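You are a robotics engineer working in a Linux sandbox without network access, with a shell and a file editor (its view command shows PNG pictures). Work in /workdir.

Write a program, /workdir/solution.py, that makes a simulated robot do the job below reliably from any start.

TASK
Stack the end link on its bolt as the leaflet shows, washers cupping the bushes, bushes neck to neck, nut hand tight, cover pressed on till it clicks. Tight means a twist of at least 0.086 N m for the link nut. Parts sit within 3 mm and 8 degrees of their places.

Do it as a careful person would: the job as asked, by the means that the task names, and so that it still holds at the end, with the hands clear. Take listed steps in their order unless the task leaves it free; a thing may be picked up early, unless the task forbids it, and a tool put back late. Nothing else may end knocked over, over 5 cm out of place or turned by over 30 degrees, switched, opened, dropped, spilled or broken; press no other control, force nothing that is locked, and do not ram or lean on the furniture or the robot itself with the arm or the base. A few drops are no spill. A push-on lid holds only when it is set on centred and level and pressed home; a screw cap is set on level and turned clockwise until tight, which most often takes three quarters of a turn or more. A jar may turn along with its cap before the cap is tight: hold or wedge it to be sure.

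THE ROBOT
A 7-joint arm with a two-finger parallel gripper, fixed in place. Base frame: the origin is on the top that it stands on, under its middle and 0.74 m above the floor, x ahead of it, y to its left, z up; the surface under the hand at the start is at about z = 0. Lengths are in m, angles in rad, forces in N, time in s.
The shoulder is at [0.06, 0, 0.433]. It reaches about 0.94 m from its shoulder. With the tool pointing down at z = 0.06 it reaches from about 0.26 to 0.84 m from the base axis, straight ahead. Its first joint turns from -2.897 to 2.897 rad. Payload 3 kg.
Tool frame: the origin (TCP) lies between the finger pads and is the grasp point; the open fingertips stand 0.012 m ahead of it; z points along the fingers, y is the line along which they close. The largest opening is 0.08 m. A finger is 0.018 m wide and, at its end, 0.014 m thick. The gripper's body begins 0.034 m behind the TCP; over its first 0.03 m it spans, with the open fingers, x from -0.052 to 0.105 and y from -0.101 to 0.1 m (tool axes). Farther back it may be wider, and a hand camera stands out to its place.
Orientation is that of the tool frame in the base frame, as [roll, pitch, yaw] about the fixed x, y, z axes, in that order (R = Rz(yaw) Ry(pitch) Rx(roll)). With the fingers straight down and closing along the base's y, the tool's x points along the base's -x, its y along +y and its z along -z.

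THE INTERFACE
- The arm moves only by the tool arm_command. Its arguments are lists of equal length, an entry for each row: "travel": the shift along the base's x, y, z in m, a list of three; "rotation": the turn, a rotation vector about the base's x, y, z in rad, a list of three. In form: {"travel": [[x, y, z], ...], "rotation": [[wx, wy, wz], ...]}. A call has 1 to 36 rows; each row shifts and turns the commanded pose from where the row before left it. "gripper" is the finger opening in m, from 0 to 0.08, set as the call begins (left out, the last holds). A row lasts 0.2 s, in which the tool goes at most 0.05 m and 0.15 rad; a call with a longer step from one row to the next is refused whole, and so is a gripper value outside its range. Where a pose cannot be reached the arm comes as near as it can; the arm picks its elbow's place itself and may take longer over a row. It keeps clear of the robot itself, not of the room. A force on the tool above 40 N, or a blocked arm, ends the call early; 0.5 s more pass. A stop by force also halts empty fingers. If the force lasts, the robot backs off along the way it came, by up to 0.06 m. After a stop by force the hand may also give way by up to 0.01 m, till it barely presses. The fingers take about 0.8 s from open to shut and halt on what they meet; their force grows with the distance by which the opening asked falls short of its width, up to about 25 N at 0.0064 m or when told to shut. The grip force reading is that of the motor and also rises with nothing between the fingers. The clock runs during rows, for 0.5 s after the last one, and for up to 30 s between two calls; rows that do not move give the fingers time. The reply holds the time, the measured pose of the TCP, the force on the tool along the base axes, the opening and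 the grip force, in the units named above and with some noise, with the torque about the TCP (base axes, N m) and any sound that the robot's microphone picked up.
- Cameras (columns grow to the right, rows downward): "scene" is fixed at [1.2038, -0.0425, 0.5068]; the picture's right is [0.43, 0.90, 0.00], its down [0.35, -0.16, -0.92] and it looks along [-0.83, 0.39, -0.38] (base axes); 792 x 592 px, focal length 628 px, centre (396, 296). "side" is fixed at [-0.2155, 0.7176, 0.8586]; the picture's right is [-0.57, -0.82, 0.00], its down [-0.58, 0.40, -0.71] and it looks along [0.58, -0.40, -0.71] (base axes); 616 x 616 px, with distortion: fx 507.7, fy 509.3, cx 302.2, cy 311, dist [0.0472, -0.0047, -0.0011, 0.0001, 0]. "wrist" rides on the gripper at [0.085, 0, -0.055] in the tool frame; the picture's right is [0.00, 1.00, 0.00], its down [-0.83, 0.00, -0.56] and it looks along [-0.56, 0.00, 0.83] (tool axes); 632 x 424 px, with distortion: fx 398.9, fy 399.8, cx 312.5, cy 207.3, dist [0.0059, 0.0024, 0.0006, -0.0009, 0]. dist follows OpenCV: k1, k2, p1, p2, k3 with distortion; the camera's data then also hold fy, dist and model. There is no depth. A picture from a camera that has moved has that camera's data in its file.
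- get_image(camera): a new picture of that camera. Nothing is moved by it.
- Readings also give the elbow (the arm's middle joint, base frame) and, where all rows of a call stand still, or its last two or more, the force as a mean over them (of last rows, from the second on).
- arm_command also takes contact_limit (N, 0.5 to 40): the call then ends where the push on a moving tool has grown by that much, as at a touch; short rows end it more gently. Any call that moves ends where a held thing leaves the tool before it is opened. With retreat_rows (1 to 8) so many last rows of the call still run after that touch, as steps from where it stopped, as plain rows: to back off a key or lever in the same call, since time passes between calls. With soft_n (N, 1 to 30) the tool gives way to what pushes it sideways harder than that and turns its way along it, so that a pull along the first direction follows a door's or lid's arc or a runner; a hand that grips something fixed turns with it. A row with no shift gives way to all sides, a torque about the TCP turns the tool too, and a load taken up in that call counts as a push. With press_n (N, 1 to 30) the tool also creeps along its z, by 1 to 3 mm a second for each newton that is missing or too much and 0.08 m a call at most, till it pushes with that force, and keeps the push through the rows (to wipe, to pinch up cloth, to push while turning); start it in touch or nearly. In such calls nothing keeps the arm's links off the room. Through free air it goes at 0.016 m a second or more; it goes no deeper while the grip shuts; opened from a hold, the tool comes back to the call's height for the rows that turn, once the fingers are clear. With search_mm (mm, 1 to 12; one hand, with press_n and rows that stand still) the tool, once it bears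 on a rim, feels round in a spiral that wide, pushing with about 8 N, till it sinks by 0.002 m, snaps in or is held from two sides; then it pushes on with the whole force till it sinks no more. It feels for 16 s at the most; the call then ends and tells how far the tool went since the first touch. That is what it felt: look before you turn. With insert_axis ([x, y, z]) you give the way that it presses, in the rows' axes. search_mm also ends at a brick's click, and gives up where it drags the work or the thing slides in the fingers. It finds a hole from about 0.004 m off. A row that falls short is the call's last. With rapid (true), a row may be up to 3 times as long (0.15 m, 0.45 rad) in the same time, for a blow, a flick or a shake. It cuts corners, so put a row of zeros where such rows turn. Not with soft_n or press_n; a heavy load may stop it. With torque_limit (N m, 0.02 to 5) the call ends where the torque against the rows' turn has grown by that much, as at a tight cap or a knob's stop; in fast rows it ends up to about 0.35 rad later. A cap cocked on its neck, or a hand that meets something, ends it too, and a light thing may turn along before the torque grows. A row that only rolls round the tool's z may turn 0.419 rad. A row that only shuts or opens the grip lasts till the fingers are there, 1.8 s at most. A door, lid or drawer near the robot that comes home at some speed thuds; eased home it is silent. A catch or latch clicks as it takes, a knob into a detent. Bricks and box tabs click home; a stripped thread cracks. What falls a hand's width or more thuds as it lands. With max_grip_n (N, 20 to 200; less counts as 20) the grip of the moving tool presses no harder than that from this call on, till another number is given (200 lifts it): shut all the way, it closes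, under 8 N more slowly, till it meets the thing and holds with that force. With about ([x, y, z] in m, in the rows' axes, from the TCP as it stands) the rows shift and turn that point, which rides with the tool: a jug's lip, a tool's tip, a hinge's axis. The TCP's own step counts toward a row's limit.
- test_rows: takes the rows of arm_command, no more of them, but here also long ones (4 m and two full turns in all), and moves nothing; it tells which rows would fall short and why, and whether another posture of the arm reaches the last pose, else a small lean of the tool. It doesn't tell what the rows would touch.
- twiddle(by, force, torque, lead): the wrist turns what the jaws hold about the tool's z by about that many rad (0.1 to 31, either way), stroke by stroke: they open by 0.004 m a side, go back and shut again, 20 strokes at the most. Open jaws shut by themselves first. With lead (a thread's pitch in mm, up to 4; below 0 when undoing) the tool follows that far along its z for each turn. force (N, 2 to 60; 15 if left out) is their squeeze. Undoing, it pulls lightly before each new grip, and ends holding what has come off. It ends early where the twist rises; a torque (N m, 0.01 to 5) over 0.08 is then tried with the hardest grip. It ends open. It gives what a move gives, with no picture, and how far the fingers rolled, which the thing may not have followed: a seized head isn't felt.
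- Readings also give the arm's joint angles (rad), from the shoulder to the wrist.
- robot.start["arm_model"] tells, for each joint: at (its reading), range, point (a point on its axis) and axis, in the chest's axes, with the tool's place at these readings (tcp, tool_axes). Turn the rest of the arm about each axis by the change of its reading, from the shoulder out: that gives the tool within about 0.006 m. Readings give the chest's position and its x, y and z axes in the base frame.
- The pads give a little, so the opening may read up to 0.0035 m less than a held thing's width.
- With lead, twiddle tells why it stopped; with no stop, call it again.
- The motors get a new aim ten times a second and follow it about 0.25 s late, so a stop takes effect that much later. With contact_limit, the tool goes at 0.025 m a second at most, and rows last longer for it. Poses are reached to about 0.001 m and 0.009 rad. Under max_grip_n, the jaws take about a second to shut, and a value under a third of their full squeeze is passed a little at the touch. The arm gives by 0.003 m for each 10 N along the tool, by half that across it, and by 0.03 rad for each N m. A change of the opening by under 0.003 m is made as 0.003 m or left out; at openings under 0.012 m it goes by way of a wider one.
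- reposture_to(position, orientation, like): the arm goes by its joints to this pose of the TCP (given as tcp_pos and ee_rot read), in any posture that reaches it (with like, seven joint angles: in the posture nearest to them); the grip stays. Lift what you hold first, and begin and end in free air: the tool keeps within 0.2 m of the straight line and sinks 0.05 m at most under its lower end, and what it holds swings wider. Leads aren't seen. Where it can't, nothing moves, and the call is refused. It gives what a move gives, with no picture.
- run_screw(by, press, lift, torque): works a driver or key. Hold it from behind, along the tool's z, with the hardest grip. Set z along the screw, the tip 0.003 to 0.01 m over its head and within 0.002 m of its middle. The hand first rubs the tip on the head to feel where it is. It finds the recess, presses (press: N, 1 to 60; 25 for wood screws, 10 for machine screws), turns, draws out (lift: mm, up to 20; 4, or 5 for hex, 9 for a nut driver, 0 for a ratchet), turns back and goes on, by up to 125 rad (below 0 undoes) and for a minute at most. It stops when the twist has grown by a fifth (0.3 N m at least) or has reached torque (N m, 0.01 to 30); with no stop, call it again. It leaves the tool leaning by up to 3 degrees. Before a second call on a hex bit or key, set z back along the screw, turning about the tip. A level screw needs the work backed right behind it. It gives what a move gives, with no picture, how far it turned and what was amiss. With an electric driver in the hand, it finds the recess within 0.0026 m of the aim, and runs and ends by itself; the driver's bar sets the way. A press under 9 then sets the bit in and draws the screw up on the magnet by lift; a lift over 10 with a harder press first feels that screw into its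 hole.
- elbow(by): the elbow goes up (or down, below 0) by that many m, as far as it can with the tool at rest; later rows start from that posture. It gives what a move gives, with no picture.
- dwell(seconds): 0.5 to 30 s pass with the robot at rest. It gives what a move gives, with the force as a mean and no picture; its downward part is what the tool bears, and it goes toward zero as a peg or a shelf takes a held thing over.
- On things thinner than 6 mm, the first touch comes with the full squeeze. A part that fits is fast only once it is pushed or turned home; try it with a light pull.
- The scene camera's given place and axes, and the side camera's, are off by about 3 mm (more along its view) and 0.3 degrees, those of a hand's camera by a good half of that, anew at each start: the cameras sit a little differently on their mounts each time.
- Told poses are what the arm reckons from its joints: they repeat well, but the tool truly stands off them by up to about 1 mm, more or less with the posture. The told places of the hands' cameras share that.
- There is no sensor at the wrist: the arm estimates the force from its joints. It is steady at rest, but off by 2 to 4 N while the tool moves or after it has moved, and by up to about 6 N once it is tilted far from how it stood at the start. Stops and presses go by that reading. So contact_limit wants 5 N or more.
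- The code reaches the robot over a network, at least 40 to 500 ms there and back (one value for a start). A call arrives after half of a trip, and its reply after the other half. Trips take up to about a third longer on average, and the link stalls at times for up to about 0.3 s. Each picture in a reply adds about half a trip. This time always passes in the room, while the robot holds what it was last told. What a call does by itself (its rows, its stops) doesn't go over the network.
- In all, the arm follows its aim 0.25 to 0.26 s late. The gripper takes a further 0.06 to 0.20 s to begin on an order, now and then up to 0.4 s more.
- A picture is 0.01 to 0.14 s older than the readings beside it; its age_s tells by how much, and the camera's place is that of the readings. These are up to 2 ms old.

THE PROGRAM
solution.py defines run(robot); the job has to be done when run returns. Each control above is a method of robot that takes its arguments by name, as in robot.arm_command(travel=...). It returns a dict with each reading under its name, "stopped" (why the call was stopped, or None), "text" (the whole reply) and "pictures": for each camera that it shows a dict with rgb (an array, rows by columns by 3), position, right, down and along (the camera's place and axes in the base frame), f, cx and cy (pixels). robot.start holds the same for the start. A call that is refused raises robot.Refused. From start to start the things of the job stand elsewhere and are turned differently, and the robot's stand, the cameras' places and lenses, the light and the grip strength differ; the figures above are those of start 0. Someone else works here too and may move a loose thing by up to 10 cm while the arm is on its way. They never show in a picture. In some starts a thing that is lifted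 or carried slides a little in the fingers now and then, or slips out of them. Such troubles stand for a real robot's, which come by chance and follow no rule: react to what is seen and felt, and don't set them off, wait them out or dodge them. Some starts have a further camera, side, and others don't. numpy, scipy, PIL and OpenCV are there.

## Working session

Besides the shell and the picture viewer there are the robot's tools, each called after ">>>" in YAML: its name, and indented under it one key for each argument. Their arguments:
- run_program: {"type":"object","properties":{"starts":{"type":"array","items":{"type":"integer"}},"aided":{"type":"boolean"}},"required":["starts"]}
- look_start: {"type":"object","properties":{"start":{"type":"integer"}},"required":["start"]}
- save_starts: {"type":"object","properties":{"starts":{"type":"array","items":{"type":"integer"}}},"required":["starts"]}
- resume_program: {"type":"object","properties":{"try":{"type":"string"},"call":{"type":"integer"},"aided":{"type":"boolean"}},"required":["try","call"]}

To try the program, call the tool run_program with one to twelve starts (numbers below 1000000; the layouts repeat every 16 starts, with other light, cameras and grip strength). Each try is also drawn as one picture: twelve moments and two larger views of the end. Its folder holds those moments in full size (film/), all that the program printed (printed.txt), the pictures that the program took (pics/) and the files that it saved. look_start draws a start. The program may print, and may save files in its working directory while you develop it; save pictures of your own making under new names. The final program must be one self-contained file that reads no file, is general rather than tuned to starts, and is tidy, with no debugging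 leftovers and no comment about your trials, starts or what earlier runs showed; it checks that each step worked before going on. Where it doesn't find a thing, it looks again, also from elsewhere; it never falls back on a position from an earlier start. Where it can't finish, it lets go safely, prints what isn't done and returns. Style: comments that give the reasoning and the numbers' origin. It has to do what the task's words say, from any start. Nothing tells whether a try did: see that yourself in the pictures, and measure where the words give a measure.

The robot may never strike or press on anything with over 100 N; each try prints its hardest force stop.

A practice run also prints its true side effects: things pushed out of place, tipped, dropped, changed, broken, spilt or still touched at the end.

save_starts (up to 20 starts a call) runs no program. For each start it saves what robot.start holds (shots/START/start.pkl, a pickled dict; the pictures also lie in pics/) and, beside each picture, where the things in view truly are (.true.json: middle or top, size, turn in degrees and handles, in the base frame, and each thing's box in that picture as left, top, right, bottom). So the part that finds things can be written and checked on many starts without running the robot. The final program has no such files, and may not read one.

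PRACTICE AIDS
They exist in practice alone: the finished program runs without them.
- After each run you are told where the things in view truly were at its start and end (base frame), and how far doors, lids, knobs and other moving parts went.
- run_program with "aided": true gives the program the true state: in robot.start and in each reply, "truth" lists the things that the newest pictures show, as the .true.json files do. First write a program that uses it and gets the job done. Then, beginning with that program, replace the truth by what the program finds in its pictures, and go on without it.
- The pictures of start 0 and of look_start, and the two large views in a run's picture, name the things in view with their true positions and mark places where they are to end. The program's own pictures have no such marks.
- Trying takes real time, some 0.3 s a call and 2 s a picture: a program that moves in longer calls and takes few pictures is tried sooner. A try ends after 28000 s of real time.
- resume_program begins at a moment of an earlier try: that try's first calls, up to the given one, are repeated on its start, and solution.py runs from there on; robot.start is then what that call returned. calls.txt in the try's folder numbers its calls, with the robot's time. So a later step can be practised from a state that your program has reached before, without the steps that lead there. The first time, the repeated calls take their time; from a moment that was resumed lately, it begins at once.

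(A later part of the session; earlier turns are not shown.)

```bash
cd /workdir && cat dev/src/30_find.py dev/src/35_parts.py
```

```text
# ---------------------------------------------------------------- the bolt

def shaft_scores(view, places, lowest=0.045):
    """For each place, the share of an upright shaft there that is brass between duller flanks."""
    heights = np.linspace(lowest, BOLT_TOP - 0.003, 14)
    axis = np.c_[places, np.zeros(len(places))][:, None] + heights[:, None] * UP
    side = 2.2 * BOLT_RADIUS * unit(np.cross(axis - view.eye, UP) + 1e-9)
    pixels = view.project(axis)
    middle, left, right = (sample(view.masks["brassiness"], view.project(axis + k * side)) - 0.5 for k in (0, -1, 1))
    good = ramp(np.minimum(middle, middle - np.maximum(left, right)), 0.03, 0.12)
    return (good * view.shows(pixels)).mean(1)


def find_bolt(views):
    """The place where at least two views agree on an upright brass shaft, or None."""
    guesses = []
    for view in views:
        rows, columns = np.nonzero((view.masks["brass"] & view.open) > 230)
        pixels = np.c_[columns, rows][::len(rows) // 1500 + 1]
        if len(pixels):
            places = view.on_level(pixels, 0.11)[:, :2]   # as if each were half way up the shaft
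            guesses.extend(places[np.argsort(-shaft_scores(view, places))[:40]])
    if not guesses:
        return None
    places = np.array(guesses)
    for step in (3 * MM, 1 * MM, None):
        scores = np.array([shaft_scores(view, places) for view in views])
        best = np.argmax(scores.sum(0))
        if step:
            places = places[best] + step * grid(range(-6, 7), range(-6, 7))
    return places[best] if np.sum(scores[:, best] > 0.45) >= 2 and scores[:, best].max() > 0.7 else None


def vice_angle(views, bolt):
    """The direction of the vice's 0.12 by 0.064 m foot plate: where its two ends hide the wood."""
    angles = np.radians(np.arange(0, 180, 1.5))
    ends = grid([-0.058, -0.05, -0.04, 0.04, 0.05, 0.058], [-0.031, -0.025, -0.012, 0.012, 0.025, 0.031])
    points = (at_height(bolt, 0.01) + ends[:, :1, None] * heading(angles)
              + ends[:, 1:, None] * heading(angles + np.pi / 2))
    wood = 0
    for view in views:
        pixels = view.project(points)
        wood = wood + np.where(view.shows(pixels), sample(view.masks["wood"], pixels), 0.5).sum(0)
    return angles[np.argmin(wood)]


# ---------------------------------------------------------------- the leaflets

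def printed_points(views):
    """Points in space from SIFT features that two views share."""
    sift = cv2.SIFT_create(1200, contrastThreshold=0.03)
    features = []
    for view in views:
        grey = cv2.normalize(cv2.cvtColor(view.rgb, cv2.COLOR_RGB2GRAY), None, 0, 255, cv2.NORM_MINMAX)
        mask = view.open * (cv2.blur(view.masks["wood"], (9, 9)) < 75)
        keys, descriptors = sift.detectAndCompute(grey, mask)
        if len(keys) > 5:
            features.append((view.eye, view.rays([k.pt for k in keys]), descriptors))
    points = [np.zeros((0, 3))]
    for i, (eye_a, rays_a, words_a) in enumerate(features):
        for eye_b, rays_b, words_b in features[:i]:
            pairs = np.array([(m.queryIdx, m.trainIdx) for m, n in cv2.BFMatcher().knnMatch(words_a, words_b, k=2)
                              if m.distance < 0.8 * n.distance], int).reshape(-1, 2)
            a, b, base = rays_a[pairs[:, 0]], rays_b[pairs[:, 1]], eye_b - eye_a
            cos = np.sum(a * b, 1)
            sin2 = np.maximum(1 - cos ** 2, 1e-9)
            along_a, along_b = (a @ base - cos * (b @ base)) / sin2, (cos * (a @ base) - b @ base) / sin2
            on_a, on_b = eye_a + a * along_a[:, None], eye_b + b * along_b[:, None]
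            # The rays have to meet, in front of both cameras, and at 6 degrees or more to tell the depth.
            good = (np.linalg.norm(on_a - on_b, axis=1) < 3 * MM) & (sin2 > 0.01) & (np.minimum(along_a, along_b) > 0.08)
            points.append((on_a + on_b)[good] / 2)
    return np.concatenate(points)


def find_sheets(views, bolt, table):
    """The leaflets, each as the two ends of its foot line and the level direction it leans back in.

    A foot line is a straight edge of the wood in the table's map, with print on a plane that leans back from it.
    """
    cells, wood = table
    printed, sheets = printed_points(views), []
    printed = printed[(printed[:, 2] > 0.015) & (printed[:, 2] < SHEET_HEIGHT)]
    for loop in cv2.findContours(np.uint8(wood > 0.5), cv2.RETR_LIST, cv2.CHAIN_APPROX_NONE)[0]:
        rim, corners = (cells[pixels[:, 0, 1], pixels[:, 0, 0]] for pixels in (loop, cv2.approxPolyDP(loop, 2, True)))
        for start, end in zip(corners, np.roll(corners, 1, 0)):
            if np.linalg.norm(end - start) < 0.08:   # half the narrow leaflet
                continue
            # The corners are rounded, so the line is fitted to the rim between them.
            edge = rim[np.linalg.norm(rim[:, None] - np.linspace(start, end, 100)[15:85], axis=2).min(1) < 2.5 * CELL]
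            along = np.linalg.svd(edge - edge.mean(0), full_matrices=False)[2][0]
            along *= np.sign(along @ (end - start))
            back = np.cross(UP, along)
            middle = edge.mean(0) + back * CELL / 2   # the rim is the last cells of wood
            low, high = (start - middle) @ along, (end - middle) @ along
            places, depths, heights = ((printed - middle) @ np.c_[along, back, UP]).T
            off = np.abs(depths - heights * np.tan(SHEET_LEAN))[(places > low) & (places < high) & (np.abs(depths - 0.07) < 0.08)]
            # A leaflet faces the bolt from beyond the vice; the edges of what it hides run along the line of sight.
            if (middle - bolt) @ back > 0.05 and np.sum(off < 0.01) > max(len(off) / 2, 7):
                sheets.append((middle + low * along, middle + high * along, back))
    return sheets


# ---------------------------------------------------------------- the board and the loose parts

CELL = 4 * MM
PEG_MIDDLE = 0.0313   # a washer's middle on its peg, to within 2 mm either way up
FLIP = np.diag([1.0, -1, -1])
# First guesses for a fallen part: on either face, aslant and on its side, 30 to 45 degrees apart.
ANY_WAY = [turn(tilt * heading(2 * np.pi * k / count)) for tilt, count in
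           ((0, 1), (0.6, 8), (np.pi / 2, 12), (np.pi - 0.6, 8), (np.pi, 1)) for k in range(count)]


def overhead(views, bolt, z, material):
    """A map of the level z within 0.52 m of the bolt: its points, and the share of the material seen at each."""
    cells = np.arange(-130, 131) * CELL
    points = (at_height(bolt, z) + grid(cells, cells, [0])).reshape(len(cells), -1, 3)
    total, count = 0, 0.01
    for view in views:
        pixels = view.project(points)
        shown = view.shows(pixels)
        total, count = total + shown * sample(view.masks[material], pixels), count + shown
    return points, np.float32(total / count)


def find_board(views, bolt):
    """The middle and the axes of the washer board: the reddest 0.17 by 0.12 m patch of wood."""
    points, red = overhead(views, bolt, BOARD_TOP, "board")
    near, angles = grid(*[np.arange(-31, 32) * CELL] * 2, [0]), np.radians(np.arange(0, 180, 3))
    sums = []
    for angle in angles:
        beyond = np.max(np.abs(near @ turn(angle * UP))[:, :2] - BOARD_HALF, 1)
        kernel = np.where(beyond < 0, 1.0, -1.0 * (beyond < 0.02))
        sums.append(cv2.filter2D(red, -1, kernel.reshape(63, 63), borderType=cv2.BORDER_CONSTANT))
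    best, row, column = np.unravel_index(np.argmax(sums), np.shape(sums))
    return points[row, column], turn(angles[best] * UP)


def on_board(board, place):
    middle, axes = board
    return np.all(np.abs((place - middle) @ axes)[:2] < BOARD_HALF)


def likely_places(views, bolt, material, z, size):
    """Where the views agree on a patch of the material of about this radius at the height z, the best first."""
    points, share = overhead(views, bolt, z, material)
    distance = np.linalg.norm(grid(*[np.arange(-12, 13) * CELL] * 2), axis=1).reshape(25, 25)
    disc, ring = distance < 0.8 * size, np.abs(distance - 1.3 * size - CELL) < CELL
    contrast = cv2.filter2D(share, -1, disc / disc.sum() - ring / ring.sum())
    peaks = (contrast == cv2.dilate(contrast, np.ones((5, 5)))) & (contrast > 0.2)
    peaks &= np.linalg.norm(points[..., :2] - bolt[:2], axis=2) > 0.02
    return points[peaks][np.argsort(-contrast[peaks])]


def shares(view, shape, position, axes):
    """The shape's material inside its outline and just outside, and wood inside and farther out.

    None if the view doesn't show the place.
    """
    if not view.shows(view.project(position)):
        return None
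    rim = view.project(position + shape.outline(view, position, axes, 24)[0] @ axes.T)
    if view.shows(rim).mean() < 0.7:
        return None
    out = rim - rim.mean(0)
    out = unit(out) * np.linalg.norm(out, axis=1).min()
    inside, own, wood = [rim - 0.2 * out, rim - 0.45 * out], view.masks[shape.material], view.masks["wood"]
    return (sample(own, inside).mean(), sample(own, rim + 0.35 * out).mean(),
            sample(wood, inside).mean(), sample(wood, rim + 0.7 * out).mean())


def blob_score(view, shape, position, axes):
    """How well the shape's material fills its outline and ends there, with wood round it (0 to 1, or None)."""
    found = shares(view, shape, position, axes)
    return found and max(found[0] - found[1], 0) * ramp(found[3], 0.15, 0.5)


def swing(start, end):
    """The shortest turn that takes one direction to another."""
    axis = np.cross(start, end)
    return turn(axis * np.arctan2(np.linalg.norm(axis), start @ end) / max(np.linalg.norm(axis), 1e-9))


class Part:
    """A loose part as it was last seen: its middle, its axes, its blob's score and its fit's merit."""

    def __init__(self, shape, position, axes=np.eye(3)):
        self.shape, self.position, self.axes = shape, position, axes
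        self.score, self.merit, self.inspected = 0.0, 0.0, False

    @property
    def trust(self):
        return self.score + 0.5 * self.merit

    @property
    def trusted(self):
        """From afar, real parts come to 1.35 or more; shadows and the vice's corners to 1.1 at most."""
        return self.inspected or self.trust > 1.25

    @property
    def upright(self):
        return abs(self.axes[2, 2]) > 0.9999

    @property
    def floor(self):
        """The height of what it lies on or over: the board, the vice's plate or the table."""
        lowest = self.position[2] + np.min(self.shape.corners @ self.axes[2])
        return next((z for z in (BOARD_TOP, 0.01) if z < lowest + 0.004), 0.0)

    @property
    def grip_point(self):
        """The spacer's ends are alike: it is taken at the upper one, or in the middle when it lies."""
        return self.position + self.shape.grip * self.axes[:, 2] * (self.axes[2, 2] if self.shape is SPACER else 1)

    def hides(self, other, view):
        """Whether the other part is only this one, seen again along the same ray."""
        aside = np.linalg.norm(np.cross(self.position - view.eye, unit(other.position - view.eye)))
        return other.shape.material == self.shape.material and aside < self.shape.span / 2

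    def top(self, way):
        """The direction of the end that has to come out on top."""
        return self.axes[:, 2] * (way or np.copysign(1, self.axes[2, 2]))

    def measure(self, views, spread, reaches, any_way=False):
        """Fit it as it lies and upside down, or lying in any way, and keep the best."""
        def merit(fit):
            return fit.merit - 0.15 * (abs(fit.axes[2, 2]) < 0.99)   # what the freedom to tilt gains by itself

        tilt = 0.15 if any_way or not self.upright else 0.0
        best = max((Fit(views, self.shape, self.position, np.r_[spread * np.ones(3), tilt, tilt, 0.2 * (self.shape is NUT)],
                        axes @ spin, frame=axes, reaches=reaches)
                    for axes in [self.axes, self.axes @ FLIP] + (ANY_WAY if any_way else []) for spin in self.shape.spins), key=merit)
        self.position, self.axes, self.merit = best.position, best.axes, merit(best)
        if abs(self.axes[2, 2]) > 0.99:   # within 8 degrees of upright, it stands on its face
            self.axes = swing(self.top(0), UP) @ self.axes

    def rate(self, views):
        """Other things hide a part in some views, so the worse half of them is left out."""
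        scores = [blob_score(view, self.shape, self.position, self.axes) for view in views]
        scores = sorted((score for score in scores if score is not None), reverse=True)
        self.score = np.mean((scores + [0, 0])[:max(len(scores) // 2, min(len(views), 2))])

    def is_gone(self, view):
        """Whether the view shows bare wood in its place."""
        found = shares(view, self.shape, self.position, self.axes)
        return found is not None and found[0] < 0.15 and found[2] > 0.8


def part_at(views, shape, place, any_way=False):
    """The part that the six nearest views show at about this place; its score is 0 if there is none."""
    part = Part(shape, place)
    scores = [max(blob_score(view, shape, place, axes) or 0 for axes in (ANY_WAY[::3] if any_way else [part.axes])) for view in views]
    showing = sorted((view for view, score in zip(views, scores) if score > 0.1), key=lambda view: np.linalg.norm(view.eye - place))
    if max(scores) > 0.3:
        # One view can't tell the depth; a standing part then keeps the height that it should have.
        part.measure(showing[:6], 4 * MM * np.array([1, 1, any_way or len(showing) > 1]), (12, 6, 3, 2), any_way)
        part.rate(views)
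    return part


def find_parts(views, bolt, board, fallen=None):
    """All that looks like a part as it is laid out, or like a part of the shape fallen in any pose."""
    found = []
    for shape in (WASHER, BUSH, SPACER, NUT, COVER):
        z = PEG_MIDDLE if shape is WASHER else shape.height / 2
        found += [part_at(views, shape, place) for place in likely_places(views, bolt, shape.material, z, shape.radius)
                  if on_board(board, place) == (shape is WASHER)]
    if fallen:
        tried = []
        for z in (0.009, 0.009 + BOARD_TOP):
            for place in likely_places(views, bolt, fallen.material, z, fallen.span / 2):
                if (z < BOARD_TOP or on_board(board, place)) and all(np.linalg.norm(place - other) > 0.01 for other in tried):
                    found.append(part_at(views, fallen, place, any_way=True))
                    tried += [place, found[-1].position]
    parts = []
    for part in sorted(found, key=lambda part: -part.trust):
        loose = part.position[2] < 0.05 and np.linalg.norm(part.position[:2] - bolt[:2]) > 0.025
        if loose and part.score > 0.4 and all(np.linalg.norm(part.position - other.position) > 0.015 for other in parts):
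            parts.append(part)
    return parts
```

```bash
cd /workdir && cat dev/src/40_arm.py dev/src/50_plan.py
```

```text
# ---------------------------------------------------------------- the arm

class Setback(Exception):
    """A step went wrong; another try may mend it."""


def tool_axes(yaw, lean=0.0):
    """Fingers down, the camera looking toward yaw; a lean below 0 swings the camera's side up."""
    return turn(np.multiply.outer(yaw, UP)) @ turn(np.multiply.outer(lean, [0, -1.0, 0])) @ np.diag([-1.0, 1, -1])


def bearing(place):
    """The direction of a place from the arm's first joint."""
    return np.arctan2(place[1] - SHOULDER[1], place[0] - SHOULDER[0])


def spin_between(first, second):
    return Rotation.from_matrix(second @ np.swapaxes(first, -1, -2)).as_rotvec()


def finger_corners(opening):
    """The corners of the two fingers in the tool frame, with room for the camera mount's error."""
    return [grid([-0.012, 0.013], side * (opening / 2 + np.array([-0.002, 0.03])), [-0.03, 0.014]) for side in (-1, 1)]


class Chain:
    """The arm's joints, to tell which poses it reaches with the elbow straight up."""

    def __init__(self, start):
        model = start["arm_model"]
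        self.at, self.limits = np.array(model["at"]), np.array(model["range"])
        self.points = np.r_[model["point"], [model["tcp"]]] + start["chest position"]
        self.axes = unit(np.array(model["axis"]))
        self.tool = Rotation.from_euler("xyz", start["ee_rot"]).as_matrix()

    def forward(self, angles):
        """For rows of joint angles: points on the joints (then the TCP), their axes and the tool's axes."""
        rotation, points, axes = np.tile(np.eye(3), (len(angles), 1, 1)), [np.tile(self.points[0], (len(angles), 1))], []
        for j in range(7):
            axes.append(rotation @ self.axes[j])
            rotation = rotation @ turn(np.outer(angles[:, j] - self.at[j], self.axes[j]))
            points.append(points[-1] + rotation @ (self.points[j + 1] - self.points[j]))
        return np.stack(points, 1), np.stack(axes, 1), rotation @ self.tool

    def solve(self, positions, twists, leans):
        """Joint angles for poses whose yaw is twist from the bearing, and their room to the limits."""
        bearings = bearing(positions.T)
        goal_axes = tool_axes(bearings + twists, leans)
        angles = np.tile([0, 0.4, 0, 1.9, 0, 0.85, 0], (len(positions), 1))
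        angles[:, 0], angles[:, 6] = bearings, -twists
        for _ in range(25):
            points, axes, tool = self.forward(angles)
            error = np.c_[positions - points[:, 7], 0.3 * spin_between(tool, goal_axes)]
            effect = np.concatenate([np.cross(axes, points[:, 7:] - points[:, :7]), 0.3 * axes], 2)
            effect[:, 2] = 0   # the third joint stays at 0, which keeps the elbow up
            step = np.linalg.solve(effect @ effect.swapaxes(1, 2) + 1e-4 * np.eye(7), effect @ error[..., None])[..., 0]
            angles += step * np.minimum(1, 0.35 / (np.abs(step).max(1, keepdims=True) + 1e-9))
        room = np.minimum(angles - self.limits[:, 0], self.limits[:, 1] - angles).min(1)
        room = np.minimum(room, angles[:, 3] - 0.6)   # the elbow is straight at about 0.47
        return angles, np.where(np.linalg.norm(error, axis=1) < MM, room, -1)


class Arm:
    """The robot's controls, with the commanded pose (aim) kept beside the measured one."""

    def __init__(self, robot):
        self.robot, self.chain = robot, Chain(robot.start)
        self.mount, self.camera_shift, self.wood, self.heard = np.zeros(6), np.zeros(3), None, ""
        self.knocks = 0   # the stops at the robot's own force limit
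        self.note(robot.start)

    def note(self, reply):
        self.reply, self.opening = reply, reply["opening"]
        self.position = np.array(reply["tcp_pos"])
        self.axes = Rotation.from_euler("xyz", reply["ee_rot"]).as_matrix()
        self.aim = self.position, self.axes
        self.heard += str(reply.get("heard") or "")
        self.knocks += "passed its limit" in str(reply.get("stopped"))
        if reply.get("heard") or reply.get("stopped"): log("reply", reply["time"], self.position * 1000, reply.get("heard"), str(reply.get("stopped"))[:110], reply["ft_force"], self.opening)  #D
        return reply

    @property
    def twist(self):
        """The hand's yaw from its bearing, as the last joint has it."""
        yaw = np.arctan2(-self.axes[0, 1], self.axes[1, 1])
        return (yaw - bearing(self.position) + 2.3) % (2 * np.pi) - 2.3

    def rows(self, poses, step):
        travel, rotation = [], []
        for (start, start_axes), (end, end_axes) in zip([self.aim] + poses, poses):
            shift, spin = end - start, spin_between(start_axes, end_axes)
            count = int(max(np.linalg.norm(shift) / step, np.linalg.norm(spin) / 0.14)) + 1
            travel += [(shift / count).tolist()] * count
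            rotation += [(spin / count).tolist()] * count
        return travel, rotation

    def follow(self, poses, step=0.04, **options):
        """Go through the poses in straight lines; False if a call was stopped or the arm fell short."""
        travel, rotation = self.rows(poses, step)
        for first in range(0, len(travel), 36):
            rows = slice(first, first + 36)
            if self.note(self.robot.arm_command(travel=travel[rows], rotation=rotation[rows], **options))["stopped"]:
                return False
        # Under a load it stands off by 0.3 mm for each N.
        if np.linalg.norm(self.position - poses[-1][0]) > 0.005 + 0.4 * MM * np.linalg.norm(self.reply["ft_force"]):
            log("SHORT", self.position * 1000, poses[-1][0] * 1000, self.reply["joint angles"])  #D
            return False
        self.aim = poses[-1]
        return True

    def go(self, position, axes=None, step=0.04, **options):
        return self.follow([(np.array(position), self.aim[1] if axes is None else axes)], step, **options)

    def reaches(self, poses):
        shifts = [(end - start).tolist() for (start, _), (end, _) in zip([self.aim] + poses, poses)]
        spins = [spin_between(start, end).tolist() for (_, start), (_, end) in zip([self.aim] + poses, poses)]
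        text = self.robot.test_rows(travel=shifts, rotation=spins)["text"]
        if "fall short: row" in text: log("test", text[:300])  #D
        return "fall short: row" not in text

    def settle(self, position, axes=None):
        """Go to a pose near by, and trim away the millimetre that the joints' friction may leave."""
        axes = self.aim[1] if axes is None else axes
        self.go(position, axes, step=0.005, contact_limit=8)
        for _ in range(3):
            shift, spin = position - self.position, spin_between(self.axes, axes)
            if np.linalg.norm(shift * [1, 1, 0.5]) < 0.4 * MM and np.linalg.norm(spin) < 0.012:
                break
            self.go(self.aim[0] + shift, turn(spin) @ self.aim[1], step=0.005, contact_limit=8)
        if np.linalg.norm(position - self.position) > 0.003:
            raise Setback("the hand met something on its way")
        self.aim = position, axes

    def stand(self, rows, **options):
        aim = self.aim
        self.note(self.robot.arm_command(travel=[[0, 0, 0]] * rows, rotation=[[0, 0, 0]] * rows, **options))
        self.aim = aim

    def reposture(self, position, twist, lean=0.0):
        """Go by the joints, which also undoes the elbow's drift from earlier turns of the hand."""
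        angles, _ = self.chain.solve(np.array([position]), np.array([twist]), np.array([lean]))
        axes = tool_axes(bearing(position) + twist, lean)
        self.note(self.robot.reposture_to(position=list(map(float, position)), like=angles[0].tolist(),
                                          orientation=Rotation.from_matrix(axes).as_euler("xyz").tolist()))
        if np.linalg.norm(position - self.position) > 0.01:
            raise Setback("the arm was stopped while it turned the hand")
        self.aim = np.array(position), axes

    def look(self, covers=None):
        """A wrist picture; covers are points in the tool frame whose hulls hide the scene."""
        covers = finger_corners(self.opening) if covers is None else covers
        view = View(self.robot.get_image(camera="wrist")["pictures"]["wrist"],
                    [self.position + points @ self.axes.T for points in covers])
        view.hand = self.position, self.axes
        view.told_eye -= self.camera_shift
        view.correct(self.mount)
        if self.wood is not None:
            view.classify(self.wood)
        return view


# ---------------------------------------------------------------- the table and the hand's way over it

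CAMERA = np.array([0.085, 0, -0.055])
HUB = 0.36       # the hand turns at this height over the bolt; even 0.05 m lower it clears the leaflets
TRANSIT = 0.25   # the spacer, which hangs lowest, passes 0.03 m over the bolt
HOVER = 0.10     # the last stretch of a route comes straight down from this far over its goal
PLAY = 0.011     # the fingers come down this much wider than the part
TWISTS = np.arange(-1.8, 3.46, 0.1)   # the hand's yaw from its bearing, within the last joint's range


def hand_boxes(opening):
    """The hand as boxes: origin and axes in the tool frame, and two corners. y stands for both sides."""
    straight, camera = (np.zeros(3), np.eye(3)), (CAMERA, turn([0, -0.593, 0]))
    return [(*straight, [-0.024, 0, -0.06], [0.024, 0.102, -0.034]),                          # body
            (*straight, [-0.032, 0, -0.155], [0.032, 0.102, -0.055]),
            (*straight, [-0.052, 0, -0.085], [-0.03, 0.018, -0.044]),                         # box opposite the camera
            (*camera, [-0.015, 0, -0.015], [0.015, 0.015, 0.015]),                            # camera
            (*camera, [-0.065, 0, -0.012], [0, 0.009, 0.012]),                                # its strut
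            (*straight, [-0.0105, opening / 2, -0.034], [0.0105, opening / 2 + 0.026, -0.008]),   # finger's root
            (*straight, [-0.009, opening / 2, -0.008], [0.009, opening / 2 + 0.014, 0.012])]      # finger's tip


def hang(leans, boxes):
    """How far these of the hand's boxes reach below the TCP."""
    corners = np.concatenate([origin + grid(*zip(low, high)) @ frame.T for origin, frame, low, high in hand_boxes(0)[boxes]])
    return -(tool_axes(0.0, leans)[..., 2, :] @ corners.T).min(-1)


BODY, FINGERTIP = slice(0, 5), slice(6, 7)


class Bench:
    """What stands on the table, as it was last seen."""

    def __init__(self, views, bolt):
        self.bolt, self.stack_top = bolt, BOLT_HEAD
        self.vice_axes = turn(vice_angle(views, bolt) * UP)
        self.wanted = [shape for shape, _, _ in STACK]
        self.parts, self.ghosts, self.sheets = [], [], []
        self.bad_routes = []   # the routes on which a part couldn't be seen or taken
        self.survey(views)

    def survey(self, views, fallen=None):
        self.board = find_board(views, self.bolt)
        self.table = overhead(views, self.bolt, 0.0, "wood")
        for start, end, back in find_sheets(views, self.bolt, self.table):
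            # The first survey has the most views, so a leaflet that still stands where it stood keeps its ends.
            if all(np.linalg.norm(np.linspace(*old[:2], 50) - (start + end) / 2, axis=1).min() > 0.02 for old in self.sheets):
                self.sheets.append((start, end, back))
        self.update(views, fallen)
        log("survey", self.board[0], [np.round(s[:2], 3)[:, :2].tolist() for s in self.sheets])  #D
        for p in self.parts: log("   ", p.shape.name, p.position, p.axes[:, 2], "%.2f %.2f" % (p.score, p.merit))  #D

    def update(self, views, fallen=None):
        """Forget the parts whose places show bare, and take in those that the views show anew."""
        for p in self.parts: any(map(p.is_gone, views)) and log("gone", p.shape.name, p.position, "%.2f" % p.trust)  #D
        parts = [part for part in self.parts if not any(map(part.is_gone, views))]
        for new in find_parts(views, self.bolt, self.board, fallen):
            twins = [part for part in parts if np.linalg.norm(part.position - new.position) < 0.015]
            if len(views) == 1 and (np.linalg.norm(new.position - views[0].eye) > 0.25
                                    or any(part.trusted and part.hides(new, views[0]) for part in parts)):
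                continue   # one picture can't place it
            doubtful = len(views) == 1 or any(np.linalg.norm(new.position - ghost) < 0.015 for ghost in self.ghosts)
            if (new.trusted or not doubtful) and not any(twin.trusted or twin.trust > new.trust for twin in twins):
                parts = [part for part in parts if part not in twins] + [new]
                if len(views) == 1: log("new", new.shape.name, new.position, "%.2f %.2f" % (new.score, new.merit))  #D
        self.parts = []
        for part in sorted(parts, key=lambda part: -part.trust):
            if part.trusted or sum(other.shape is part.shape for other in self.parts) < self.wanted.count(part.shape):
                self.parts.append(part)

    def forget(self, part, ghost=True):
        """It has been taken, or it is a ghost: a place where only a clear sight of a part will count from now on."""
        self.parts = [other for other in self.parts if other is not part]
        self.ghosts += [part.position] * ghost

    def failures(self, part):
        return [route for route in self.bad_routes if np.linalg.norm((route.goal - part.position)[:2]) < 0.02]

    def missing(self, shape):
        return max(self.wanted.count(shape) - sum(part.shape is shape and part.trusted for part in self.parts), 0)

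    def choose(self, shape, way):
        """The part to try next: a sure one, as near the right way up as may be, and near the bolt."""
        def rank(part):
            # A part that seemed upside down from afar is looked at closely before another is turned over.
            tilt = round(1 - part.top(way)[2])
            return not part.trusted, len(self.failures(part)) > 1, tilt, tilt * part.inspected, np.linalg.norm(part.position - self.bolt)

        return min((part for part in self.parts if part.shape is shape), key=rank, default=None)

    def free_places(self):
        """The dozen widest patches of bare table at an easy distance from the arm."""
        points, wood = self.table
        bare = (wood > 0.7) & np.any(np.abs((points - self.board[0]) @ self.board[1])[..., :2] > BOARD_HALF, 2)
        width = CELL * cv2.distanceTransform(np.uint8(cv2.medianBlur(np.uint8(bare), 3)), cv2.DIST_L2, 3)
        for part in self.parts:
            width = np.minimum(width, np.linalg.norm(points - part.position, axis=2) - part.shape.radius)
        width[np.abs(np.linalg.norm(points[..., :2] - SHOULDER[:2], axis=2) - 0.55) > 0.17] = 0
        places, widths = [], []
        while len(places) < 12 and width.max() > 0.03:
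            places.append(points.reshape(-1, 3)[np.argmax(width)])
            widths.append(width.max())
            width[np.linalg.norm(points - places[-1], axis=2) < 0.06] = 0
        return np.reshape(places, (-1, 3)), np.array(widths)

    def balls(self, target=None):
        """All but the target part and what it lies on, as balls: rows of x, y, z and radius."""
        def span(half, step):
            return np.linspace(-half, half, int(2 * half / step) + 2)

        middle, axes = self.board
        groups = [(self.bolt + grid([0], [0], np.arange(0.04, BOLT_TOP, 0.004)), 0.005),
                  (self.bolt + grid([0], [0], np.arange(0.03, self.stack_top - 0.004, 0.008)), 0.016),
                  (self.bolt + grid(span(0.056, 0.006), span(0.028, 0.006), [0.006]) @ self.vice_axes.T, 0.005),
                  (self.bolt + grid(span(0.029, 0.007), span(0.02, 0.007), [0.018, 0.028]) @ self.vice_axes.T, 0.005),
                  (middle + grid(span(0.082, 0.01), span(0.057, 0.01), [-0.007]) @ axes.T, 0.008),
                  # The robot's own plate and base.
                  (grid(np.arange(-0.1, 0.135, 0.015), np.arange(-0.123, 0.21, 0.015), [0.087]), 0.014),
                  (grid([0.045], [0], np.arange(0.18, 0.44, 0.04)), 0.085)]
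        pegs = middle + grid([-0.045, 0.045], [-0.032, 0.032], [0.012]) @ axes.T
        groups.append((pegs if target is None else pegs[np.linalg.norm(pegs - target.position, axis=1) > 0.02], 0.007))
        for start, end, back in self.sheets:
            # The face leans back; under its two edges the stand reaches 0.19 m behind the foot line.
            heights = np.linspace(0, SHEET_HEIGHT, 21)
            face = np.outer(heights, UP + back * np.tan(SHEET_LEAN))
            side = [z * UP + depth * back for z in heights for depth in np.arange(z * np.tan(SHEET_LEAN), 0.19 - 0.2 * z, 0.015)]
            feet = np.linspace(start, end, int(np.linalg.norm(end - start) / 0.015) + 2)
            groups += [((feet[:, None] + face).reshape(-1, 3), 0.005), (start + side, 0.005), (end + side, 0.005)]
        groups += [(part.position + part.shape.corners[::6] @ part.axes.T, 0.002) for part in self.parts if part is not target]
        balls = np.concatenate([np.c_[points, np.full(len(points), radius)] for points, radius in groups])
        if target is None:
            return balls
        return balls[(balls[:, 2] + balls[:, 3] > target.floor + 0.002) | (np.linalg.norm(balls[:, :3] - target.position, axis=1) > 0.06)]


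def arc(start, end, count):
    """Points from start to end, evenly spaced in bearing, distance from the first joint and height."""
    ends = np.array([(bearing(p), np.linalg.norm(p[:2] - SHOULDER[:2]), p[2]) for p in (start, end)])
    steps = np.linspace(*ends, count)
    return SHOULDER * [1, 1, 0] + steps[:, 1:2] * heading(steps[:, 0]) + steps[:, 2:] * UP


class Route:
    """The hand's poses from over the bolt to over a goal, with the clearance at each."""

    def __init__(self, goal, twist, leans, points, gaps, opening):
        self.goal, self.twist, self.gaps, self.opening = goal, twist, gaps, opening
        self.first_lean, self.lean = leans[0], leans[-1]
        self.poses = list(zip(points, tool_axes(bearing(points.T) + twist, leans)))
        self.axes = self.poses[-1][1]


class Planner:
    """Routes among these balls, for a hand that is open for a thing of this width."""

    def __init__(self, chain, bolt, balls, width):
        self.chain, self.bolt, self.balls, self.opening = chain, bolt, balls, width + PLAY

    def clearance(self, angles, positions, axes):
        """For each pose, the least gap between the hand, wrist or forearm and the balls."""
        joints, joint_axes, _ = self.chain.forward(angles)
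        flange, neck = positions - 0.115 * axes[..., 2], positions - 0.215 * axes[..., 2]
        # The forearm meets the wrist from one side, 0.08 m along the sixth joint's axis.
        elbow, wrist, forearm = joints[:, 3], joints[:, 5], joints[:, 5] + 0.08 * joint_axes[:, 5]
        middles = np.unique(np.round(np.r_[positions, neck, forearm][:, :2] / 0.03), axis=0) * 0.03   # the hand spans 0.11 m
        balls = self.balls[np.linalg.norm(self.balls[:, :2] - middles[:, None], axis=2).min(0) < 0.16 + self.balls[:, 3]]
        local = (balls[:, :3] - positions[:, None]) @ axes
        local[..., 1] = np.abs(local[..., 1])
        gaps = np.inf
        for origin, frame, low, high in hand_boxes(self.opening):
            inside = (local - origin) @ frame
            gaps = np.minimum(gaps, np.linalg.norm(inside - np.clip(inside, low, high), axis=2))
        sight = (positions, positions + axes @ CAMERA, 0.0)   # the camera has to see the grasp
        for start, end, radius in ((flange, neck, 0.047), (neck, wrist, 0.06), (wrist, forearm, 0.06),
                                   (wrist, elbow, 0.06), (forearm, elbow, 0.055), sight):
            reach, length = balls[:, :3] - start[:, None], (end - start)[:, None]
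            share = np.clip(np.sum(reach * length, 2) / np.sum(length ** 2, 2), 0, 1)
            gaps = np.minimum(gaps, np.linalg.norm(reach - share[..., None] * length, axis=2) - radius)
        return (gaps - balls[:, 3]).min(1, initial=1.0)

    def check(self, points, twists, leans):
        """The joints' room and the clearance at each of these poses."""
        twists, leans = np.broadcast_to(twists, len(points)), np.broadcast_to(leans, len(points))
        angles, room = self.chain.solve(points, twists, leans)
        room[points[:, 2] < hang(leans, BODY) + 0.003] = -1   # the table
        axes, gap, reached = tool_axes(bearing(points.T) + twists, leans), np.full(len(points), -1.0), np.nonzero(room > 0)[0]
        for first in range(0, len(reached), 60):   # in batches, to spare memory
            some = reached[first:first + 60]
            gap[some] = self.clearance(angles[some], points[some], axes[some])
        return room, gap

    def best(self, goals, twists, leans, cost):
        """The route to the one of these poses that weighs cost, clearance and the joints' room best, or None."""
        goals, twists, leans, cost = (np.broadcast_to(values, (len(cost),) + shape)[np.isfinite(cost)]
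                                      for values, shape in ((goals, (3,)), (twists, ()), (leans, ()), (cost, ())))
        if not len(cost):
            return None
        room, gap = self.check(goals, twists, leans)
        # 0.02 m of clearance is plenty, and so is 0.2 rad to a joint's limit; under 4 mm the hand may brush.
        cost = cost + 3 * (1 - ramp(gap, 0, 0.02)) ** 2 - ramp(gap, -0.002, 0.004) - 0.8 * ramp(room, 0, 0.2)
        cost[(room < 0.04) | (gap < -0.002)] = np.inf
        for k in np.argsort(cost)[:min(np.isfinite(cost).sum(), 60)]:
            hover = goals[k] + HOVER * UP
            # Very near and very far places can't be reached at transit height, so the hand comes down to them
            # aslant. A steep lean can't be held all the way, and is taken up on that last stretch.
            first_lean = np.clip(leans[k], -0.8, 0.5)
            path_leans = np.r_[[first_lean] * 7, np.linspace(first_lean, leans[k], 7), [leans[k]] * 2]
            for limits in ((0, 1), (0.32, 0.76), (0.40, 0.70)):
                gate = at_height(SHOULDER, TRANSIT) + np.clip(np.linalg.norm(hover[:2] - SHOULDER[:2]), *limits) * heading(bearing(hover))
                path = np.r_[arc(at_height(self.bolt, TRANSIT), gate, 8), np.linspace(gate, hover, 7)[1:],
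                             np.linspace(hover, goals[k], 4)[1:3]]
                path_room, path_gap = self.check(path, twists[k], path_leans)
                if path_room.min() > 0.03 and path_gap.min() > min(gap[k], 0.01) - 0.002:
                    route = Route(goals[k], twists[k], path_leans[:-2], path[:-2], path_gap[:-2], self.opening)
                    route.gap = gap[k]  #D
                    return route
        return None


def level_lean(top, way):
    """The hand's lean that stands a held part upright; top is its upper end's direction in the tool frame.

    Of the leans that do it, this is the one nearest to -0.3, the middle of those that the hand can take.
    """
    period = 2 * np.pi if way else np.pi
    return (np.arctan2(-top[..., 0], -top[..., 2]) + 0.3 + period / 2) % period - period / 2 - 0.3


def fits_bolt(shape, lean):
    """Whether the part can go on the bolt with the hand at this lean. The nut has to be turned there too."""
    return np.abs(lean) < 0.55 if shape is NUT else np.abs(lean + 0.2) < 1.15


def put_down_lean(level):
    """The lean to let a part go at, so that it comes to stand as near the right way up as may be.

    Up to -1.1 the hand gets within 0.015 m of the table. It leans farther, and so lets go from up to
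    0.04 m, only for a part that would else be over 0.5 rad aslant and might tip back.
    """
    return np.clip(level, np.clip(level + 0.5, -1.5, -1.1), 0.5)


def grasp_point(part, leans):
    """Where the TCP takes the part. The fingertips stay 3.3 mm over its floor, which clears the nut's flange."""
    lowest = part.floor + 3.3 * MM + hang(leans, FINGERTIP)
    return part.grip_point + np.multiply.outer(np.maximum(lowest - part.grip_point[2], 0), UP)


def favour(failures, twists, leans, current):
    """A cost that keeps to the current route if it can, shuns a way that failed, and rules it out after two tries."""
    cost, tries = np.zeros((2, len(twists)))
    if current:
        cost -= (leans == current.lean) * (np.abs(twists - current.twist) < 0.55) * (1 - 0.5 * np.abs(twists - current.twist))
    for route in failures:
        cost += 0.5 * (np.abs(twists - route.twist) < 0.8)
        tries += (np.abs(twists - route.twist) < 0.4) & (np.abs(leans - route.lean) < 0.15)
    return np.where(tries < 2, cost + 1.5 * tries, np.inf)


def plan_grasp(chain, bench, part, way, current=None):
    """The route to take a part by, with little lean and so that it can be stood upright; near the current one if any."""
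    twists, leans = grid(TWISTS, np.r_[-9:7, 4.5] / 10).T
    axes = tool_axes(bearing(part.position) + twists, leans)
    # Its pose is sure only after a close look; till then it is taken to stand as it should.
    top = (part.top(way) if part.inspected else UP) @ axes
    level, askew = level_lean(top, way), np.abs(top[:, 1])   # the pads have to lie along its axis
    if part.shape is NUT and part.upright:
        # The nut is taken across two flats, with the tool's x at a corner; the fingers turn it the last bit.
        corner = np.arctan2(part.axes[1, 0], part.axes[0, 0]) - bearing(part.position) - twists
        askew = np.abs((corner + np.pi / 6) % (np.pi / 3) - np.pi / 6)
    cost = np.abs(leans) + 0.2 * (leans != 0) + 4 * askew + 0.05 * np.abs(twists - 0.8)
    cost += np.where(fits_bolt(part.shape, level), 2 * np.maximum(np.abs(level + 0.15) - 0.65, 0),
                     3 + 6 * np.abs(level - put_down_lean(level)))
    cost = np.where(askew > 0.25, np.inf, cost + favour(bench.failures(part), twists, leans, current))
    route = Planner(chain, bench.bolt, bench.balls(part), part.shape.width).best(grasp_point(part, leans), twists, leans, cost)
    return route or plan_any_grasp(chain, bench, part, current)


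def plan_any_grasp(chain, bench, part, current):
    """For a part that has rolled against something: take it by its ends, off centre or with the very fingertips."""
    twists, leans, asides, lifts = grid(TWISTS[::2], np.r_[-9, -7, -5, -3, 0, 3, 4.5, 6] / 10, [-1, 0, 1], [0, 0.5, 1]).T
    axes, goals = tool_axes(bearing(part.position) + twists, leans), grasp_point(part, leans)
    askew = np.abs(axes[..., 1] @ part.axes[:, 2])
    # The fingertips have to pass its middle by 3 mm, or to cover 9 mm of its flat ends.
    highest = part.position[2] + 0.009 + (askew > 0.95) * (part.shape.radius - 0.006)
    goals += 0.006 * asides[:, None] * unit(axes[..., 0] * [1, 1, 0]) + np.outer(lifts * np.maximum(highest - goals[:, 2], 0), UP)
    cost = np.abs(leans) + 0.3 * np.abs(asides) + 0.5 * lifts + 8 * askew * np.sqrt(np.abs(1 - askew ** 2))
    planner = Planner(chain, bench.bolt, bench.balls(part), part.shape.span - 0.003)
    return planner.best(goals, twists, leans, cost + favour(bench.failures(part), twists, leans, current))


def plan_to_bolt(chain, bench, shape, lean, twist):
    """The route down onto the bolt, at this twist if it does well; the nut needs room for half a turn clockwise."""
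    balls = bench.balls()
    planner = Planner(chain, bench.bolt, balls[np.linalg.norm(balls[:, :2] - bench.bolt[:2], axis=1) > MM], shape.width)
    goal = at_height(bench.bolt, TRANSIT - HOVER)
    room, gap = planner.check(np.tile(goal, (len(TWISTS), 1)), TWISTS, lean)
    bad, sweep = (room < 0.1) | (gap < 0.01), np.pi * (shape is NUT)
    blocked = [end - sweep < TWISTS[0] or bad[(TWISTS <= end) & (TWISTS >= end - sweep)].any() for end in TWISTS]
    return planner.best(goal, TWISTS, lean, np.where(blocked, np.inf, np.minimum(5 * np.abs(TWISTS - twist), 1) + 0.05 * np.abs(TWISTS - 0.8)))


def plan_put_down(chain, bench, width, lean, height):
    """The route to let a part go over bare table, with the TCP this high if the hand can go so low."""
    places, widths = bench.free_places()
    index, twists = grid(range(len(places)), TWISTS[::2]).T
    places, widths = places[index.astype(int)], widths[index.astype(int)]
    goals = places + max(height, hang(lean, BODY) + 0.004, hang(lean, FINGERTIP) + MM) * UP
    # 0.08 m is room enough to roll; nearer the bolt it is seen and reached better.
    cost = 30 * np.maximum(0.08 - widths, 0) + 2 * np.linalg.norm(places - bench.bolt, axis=1)
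    return Planner(chain, bench.bolt, bench.balls(), width).best(goals, twists, lean, cost)
```

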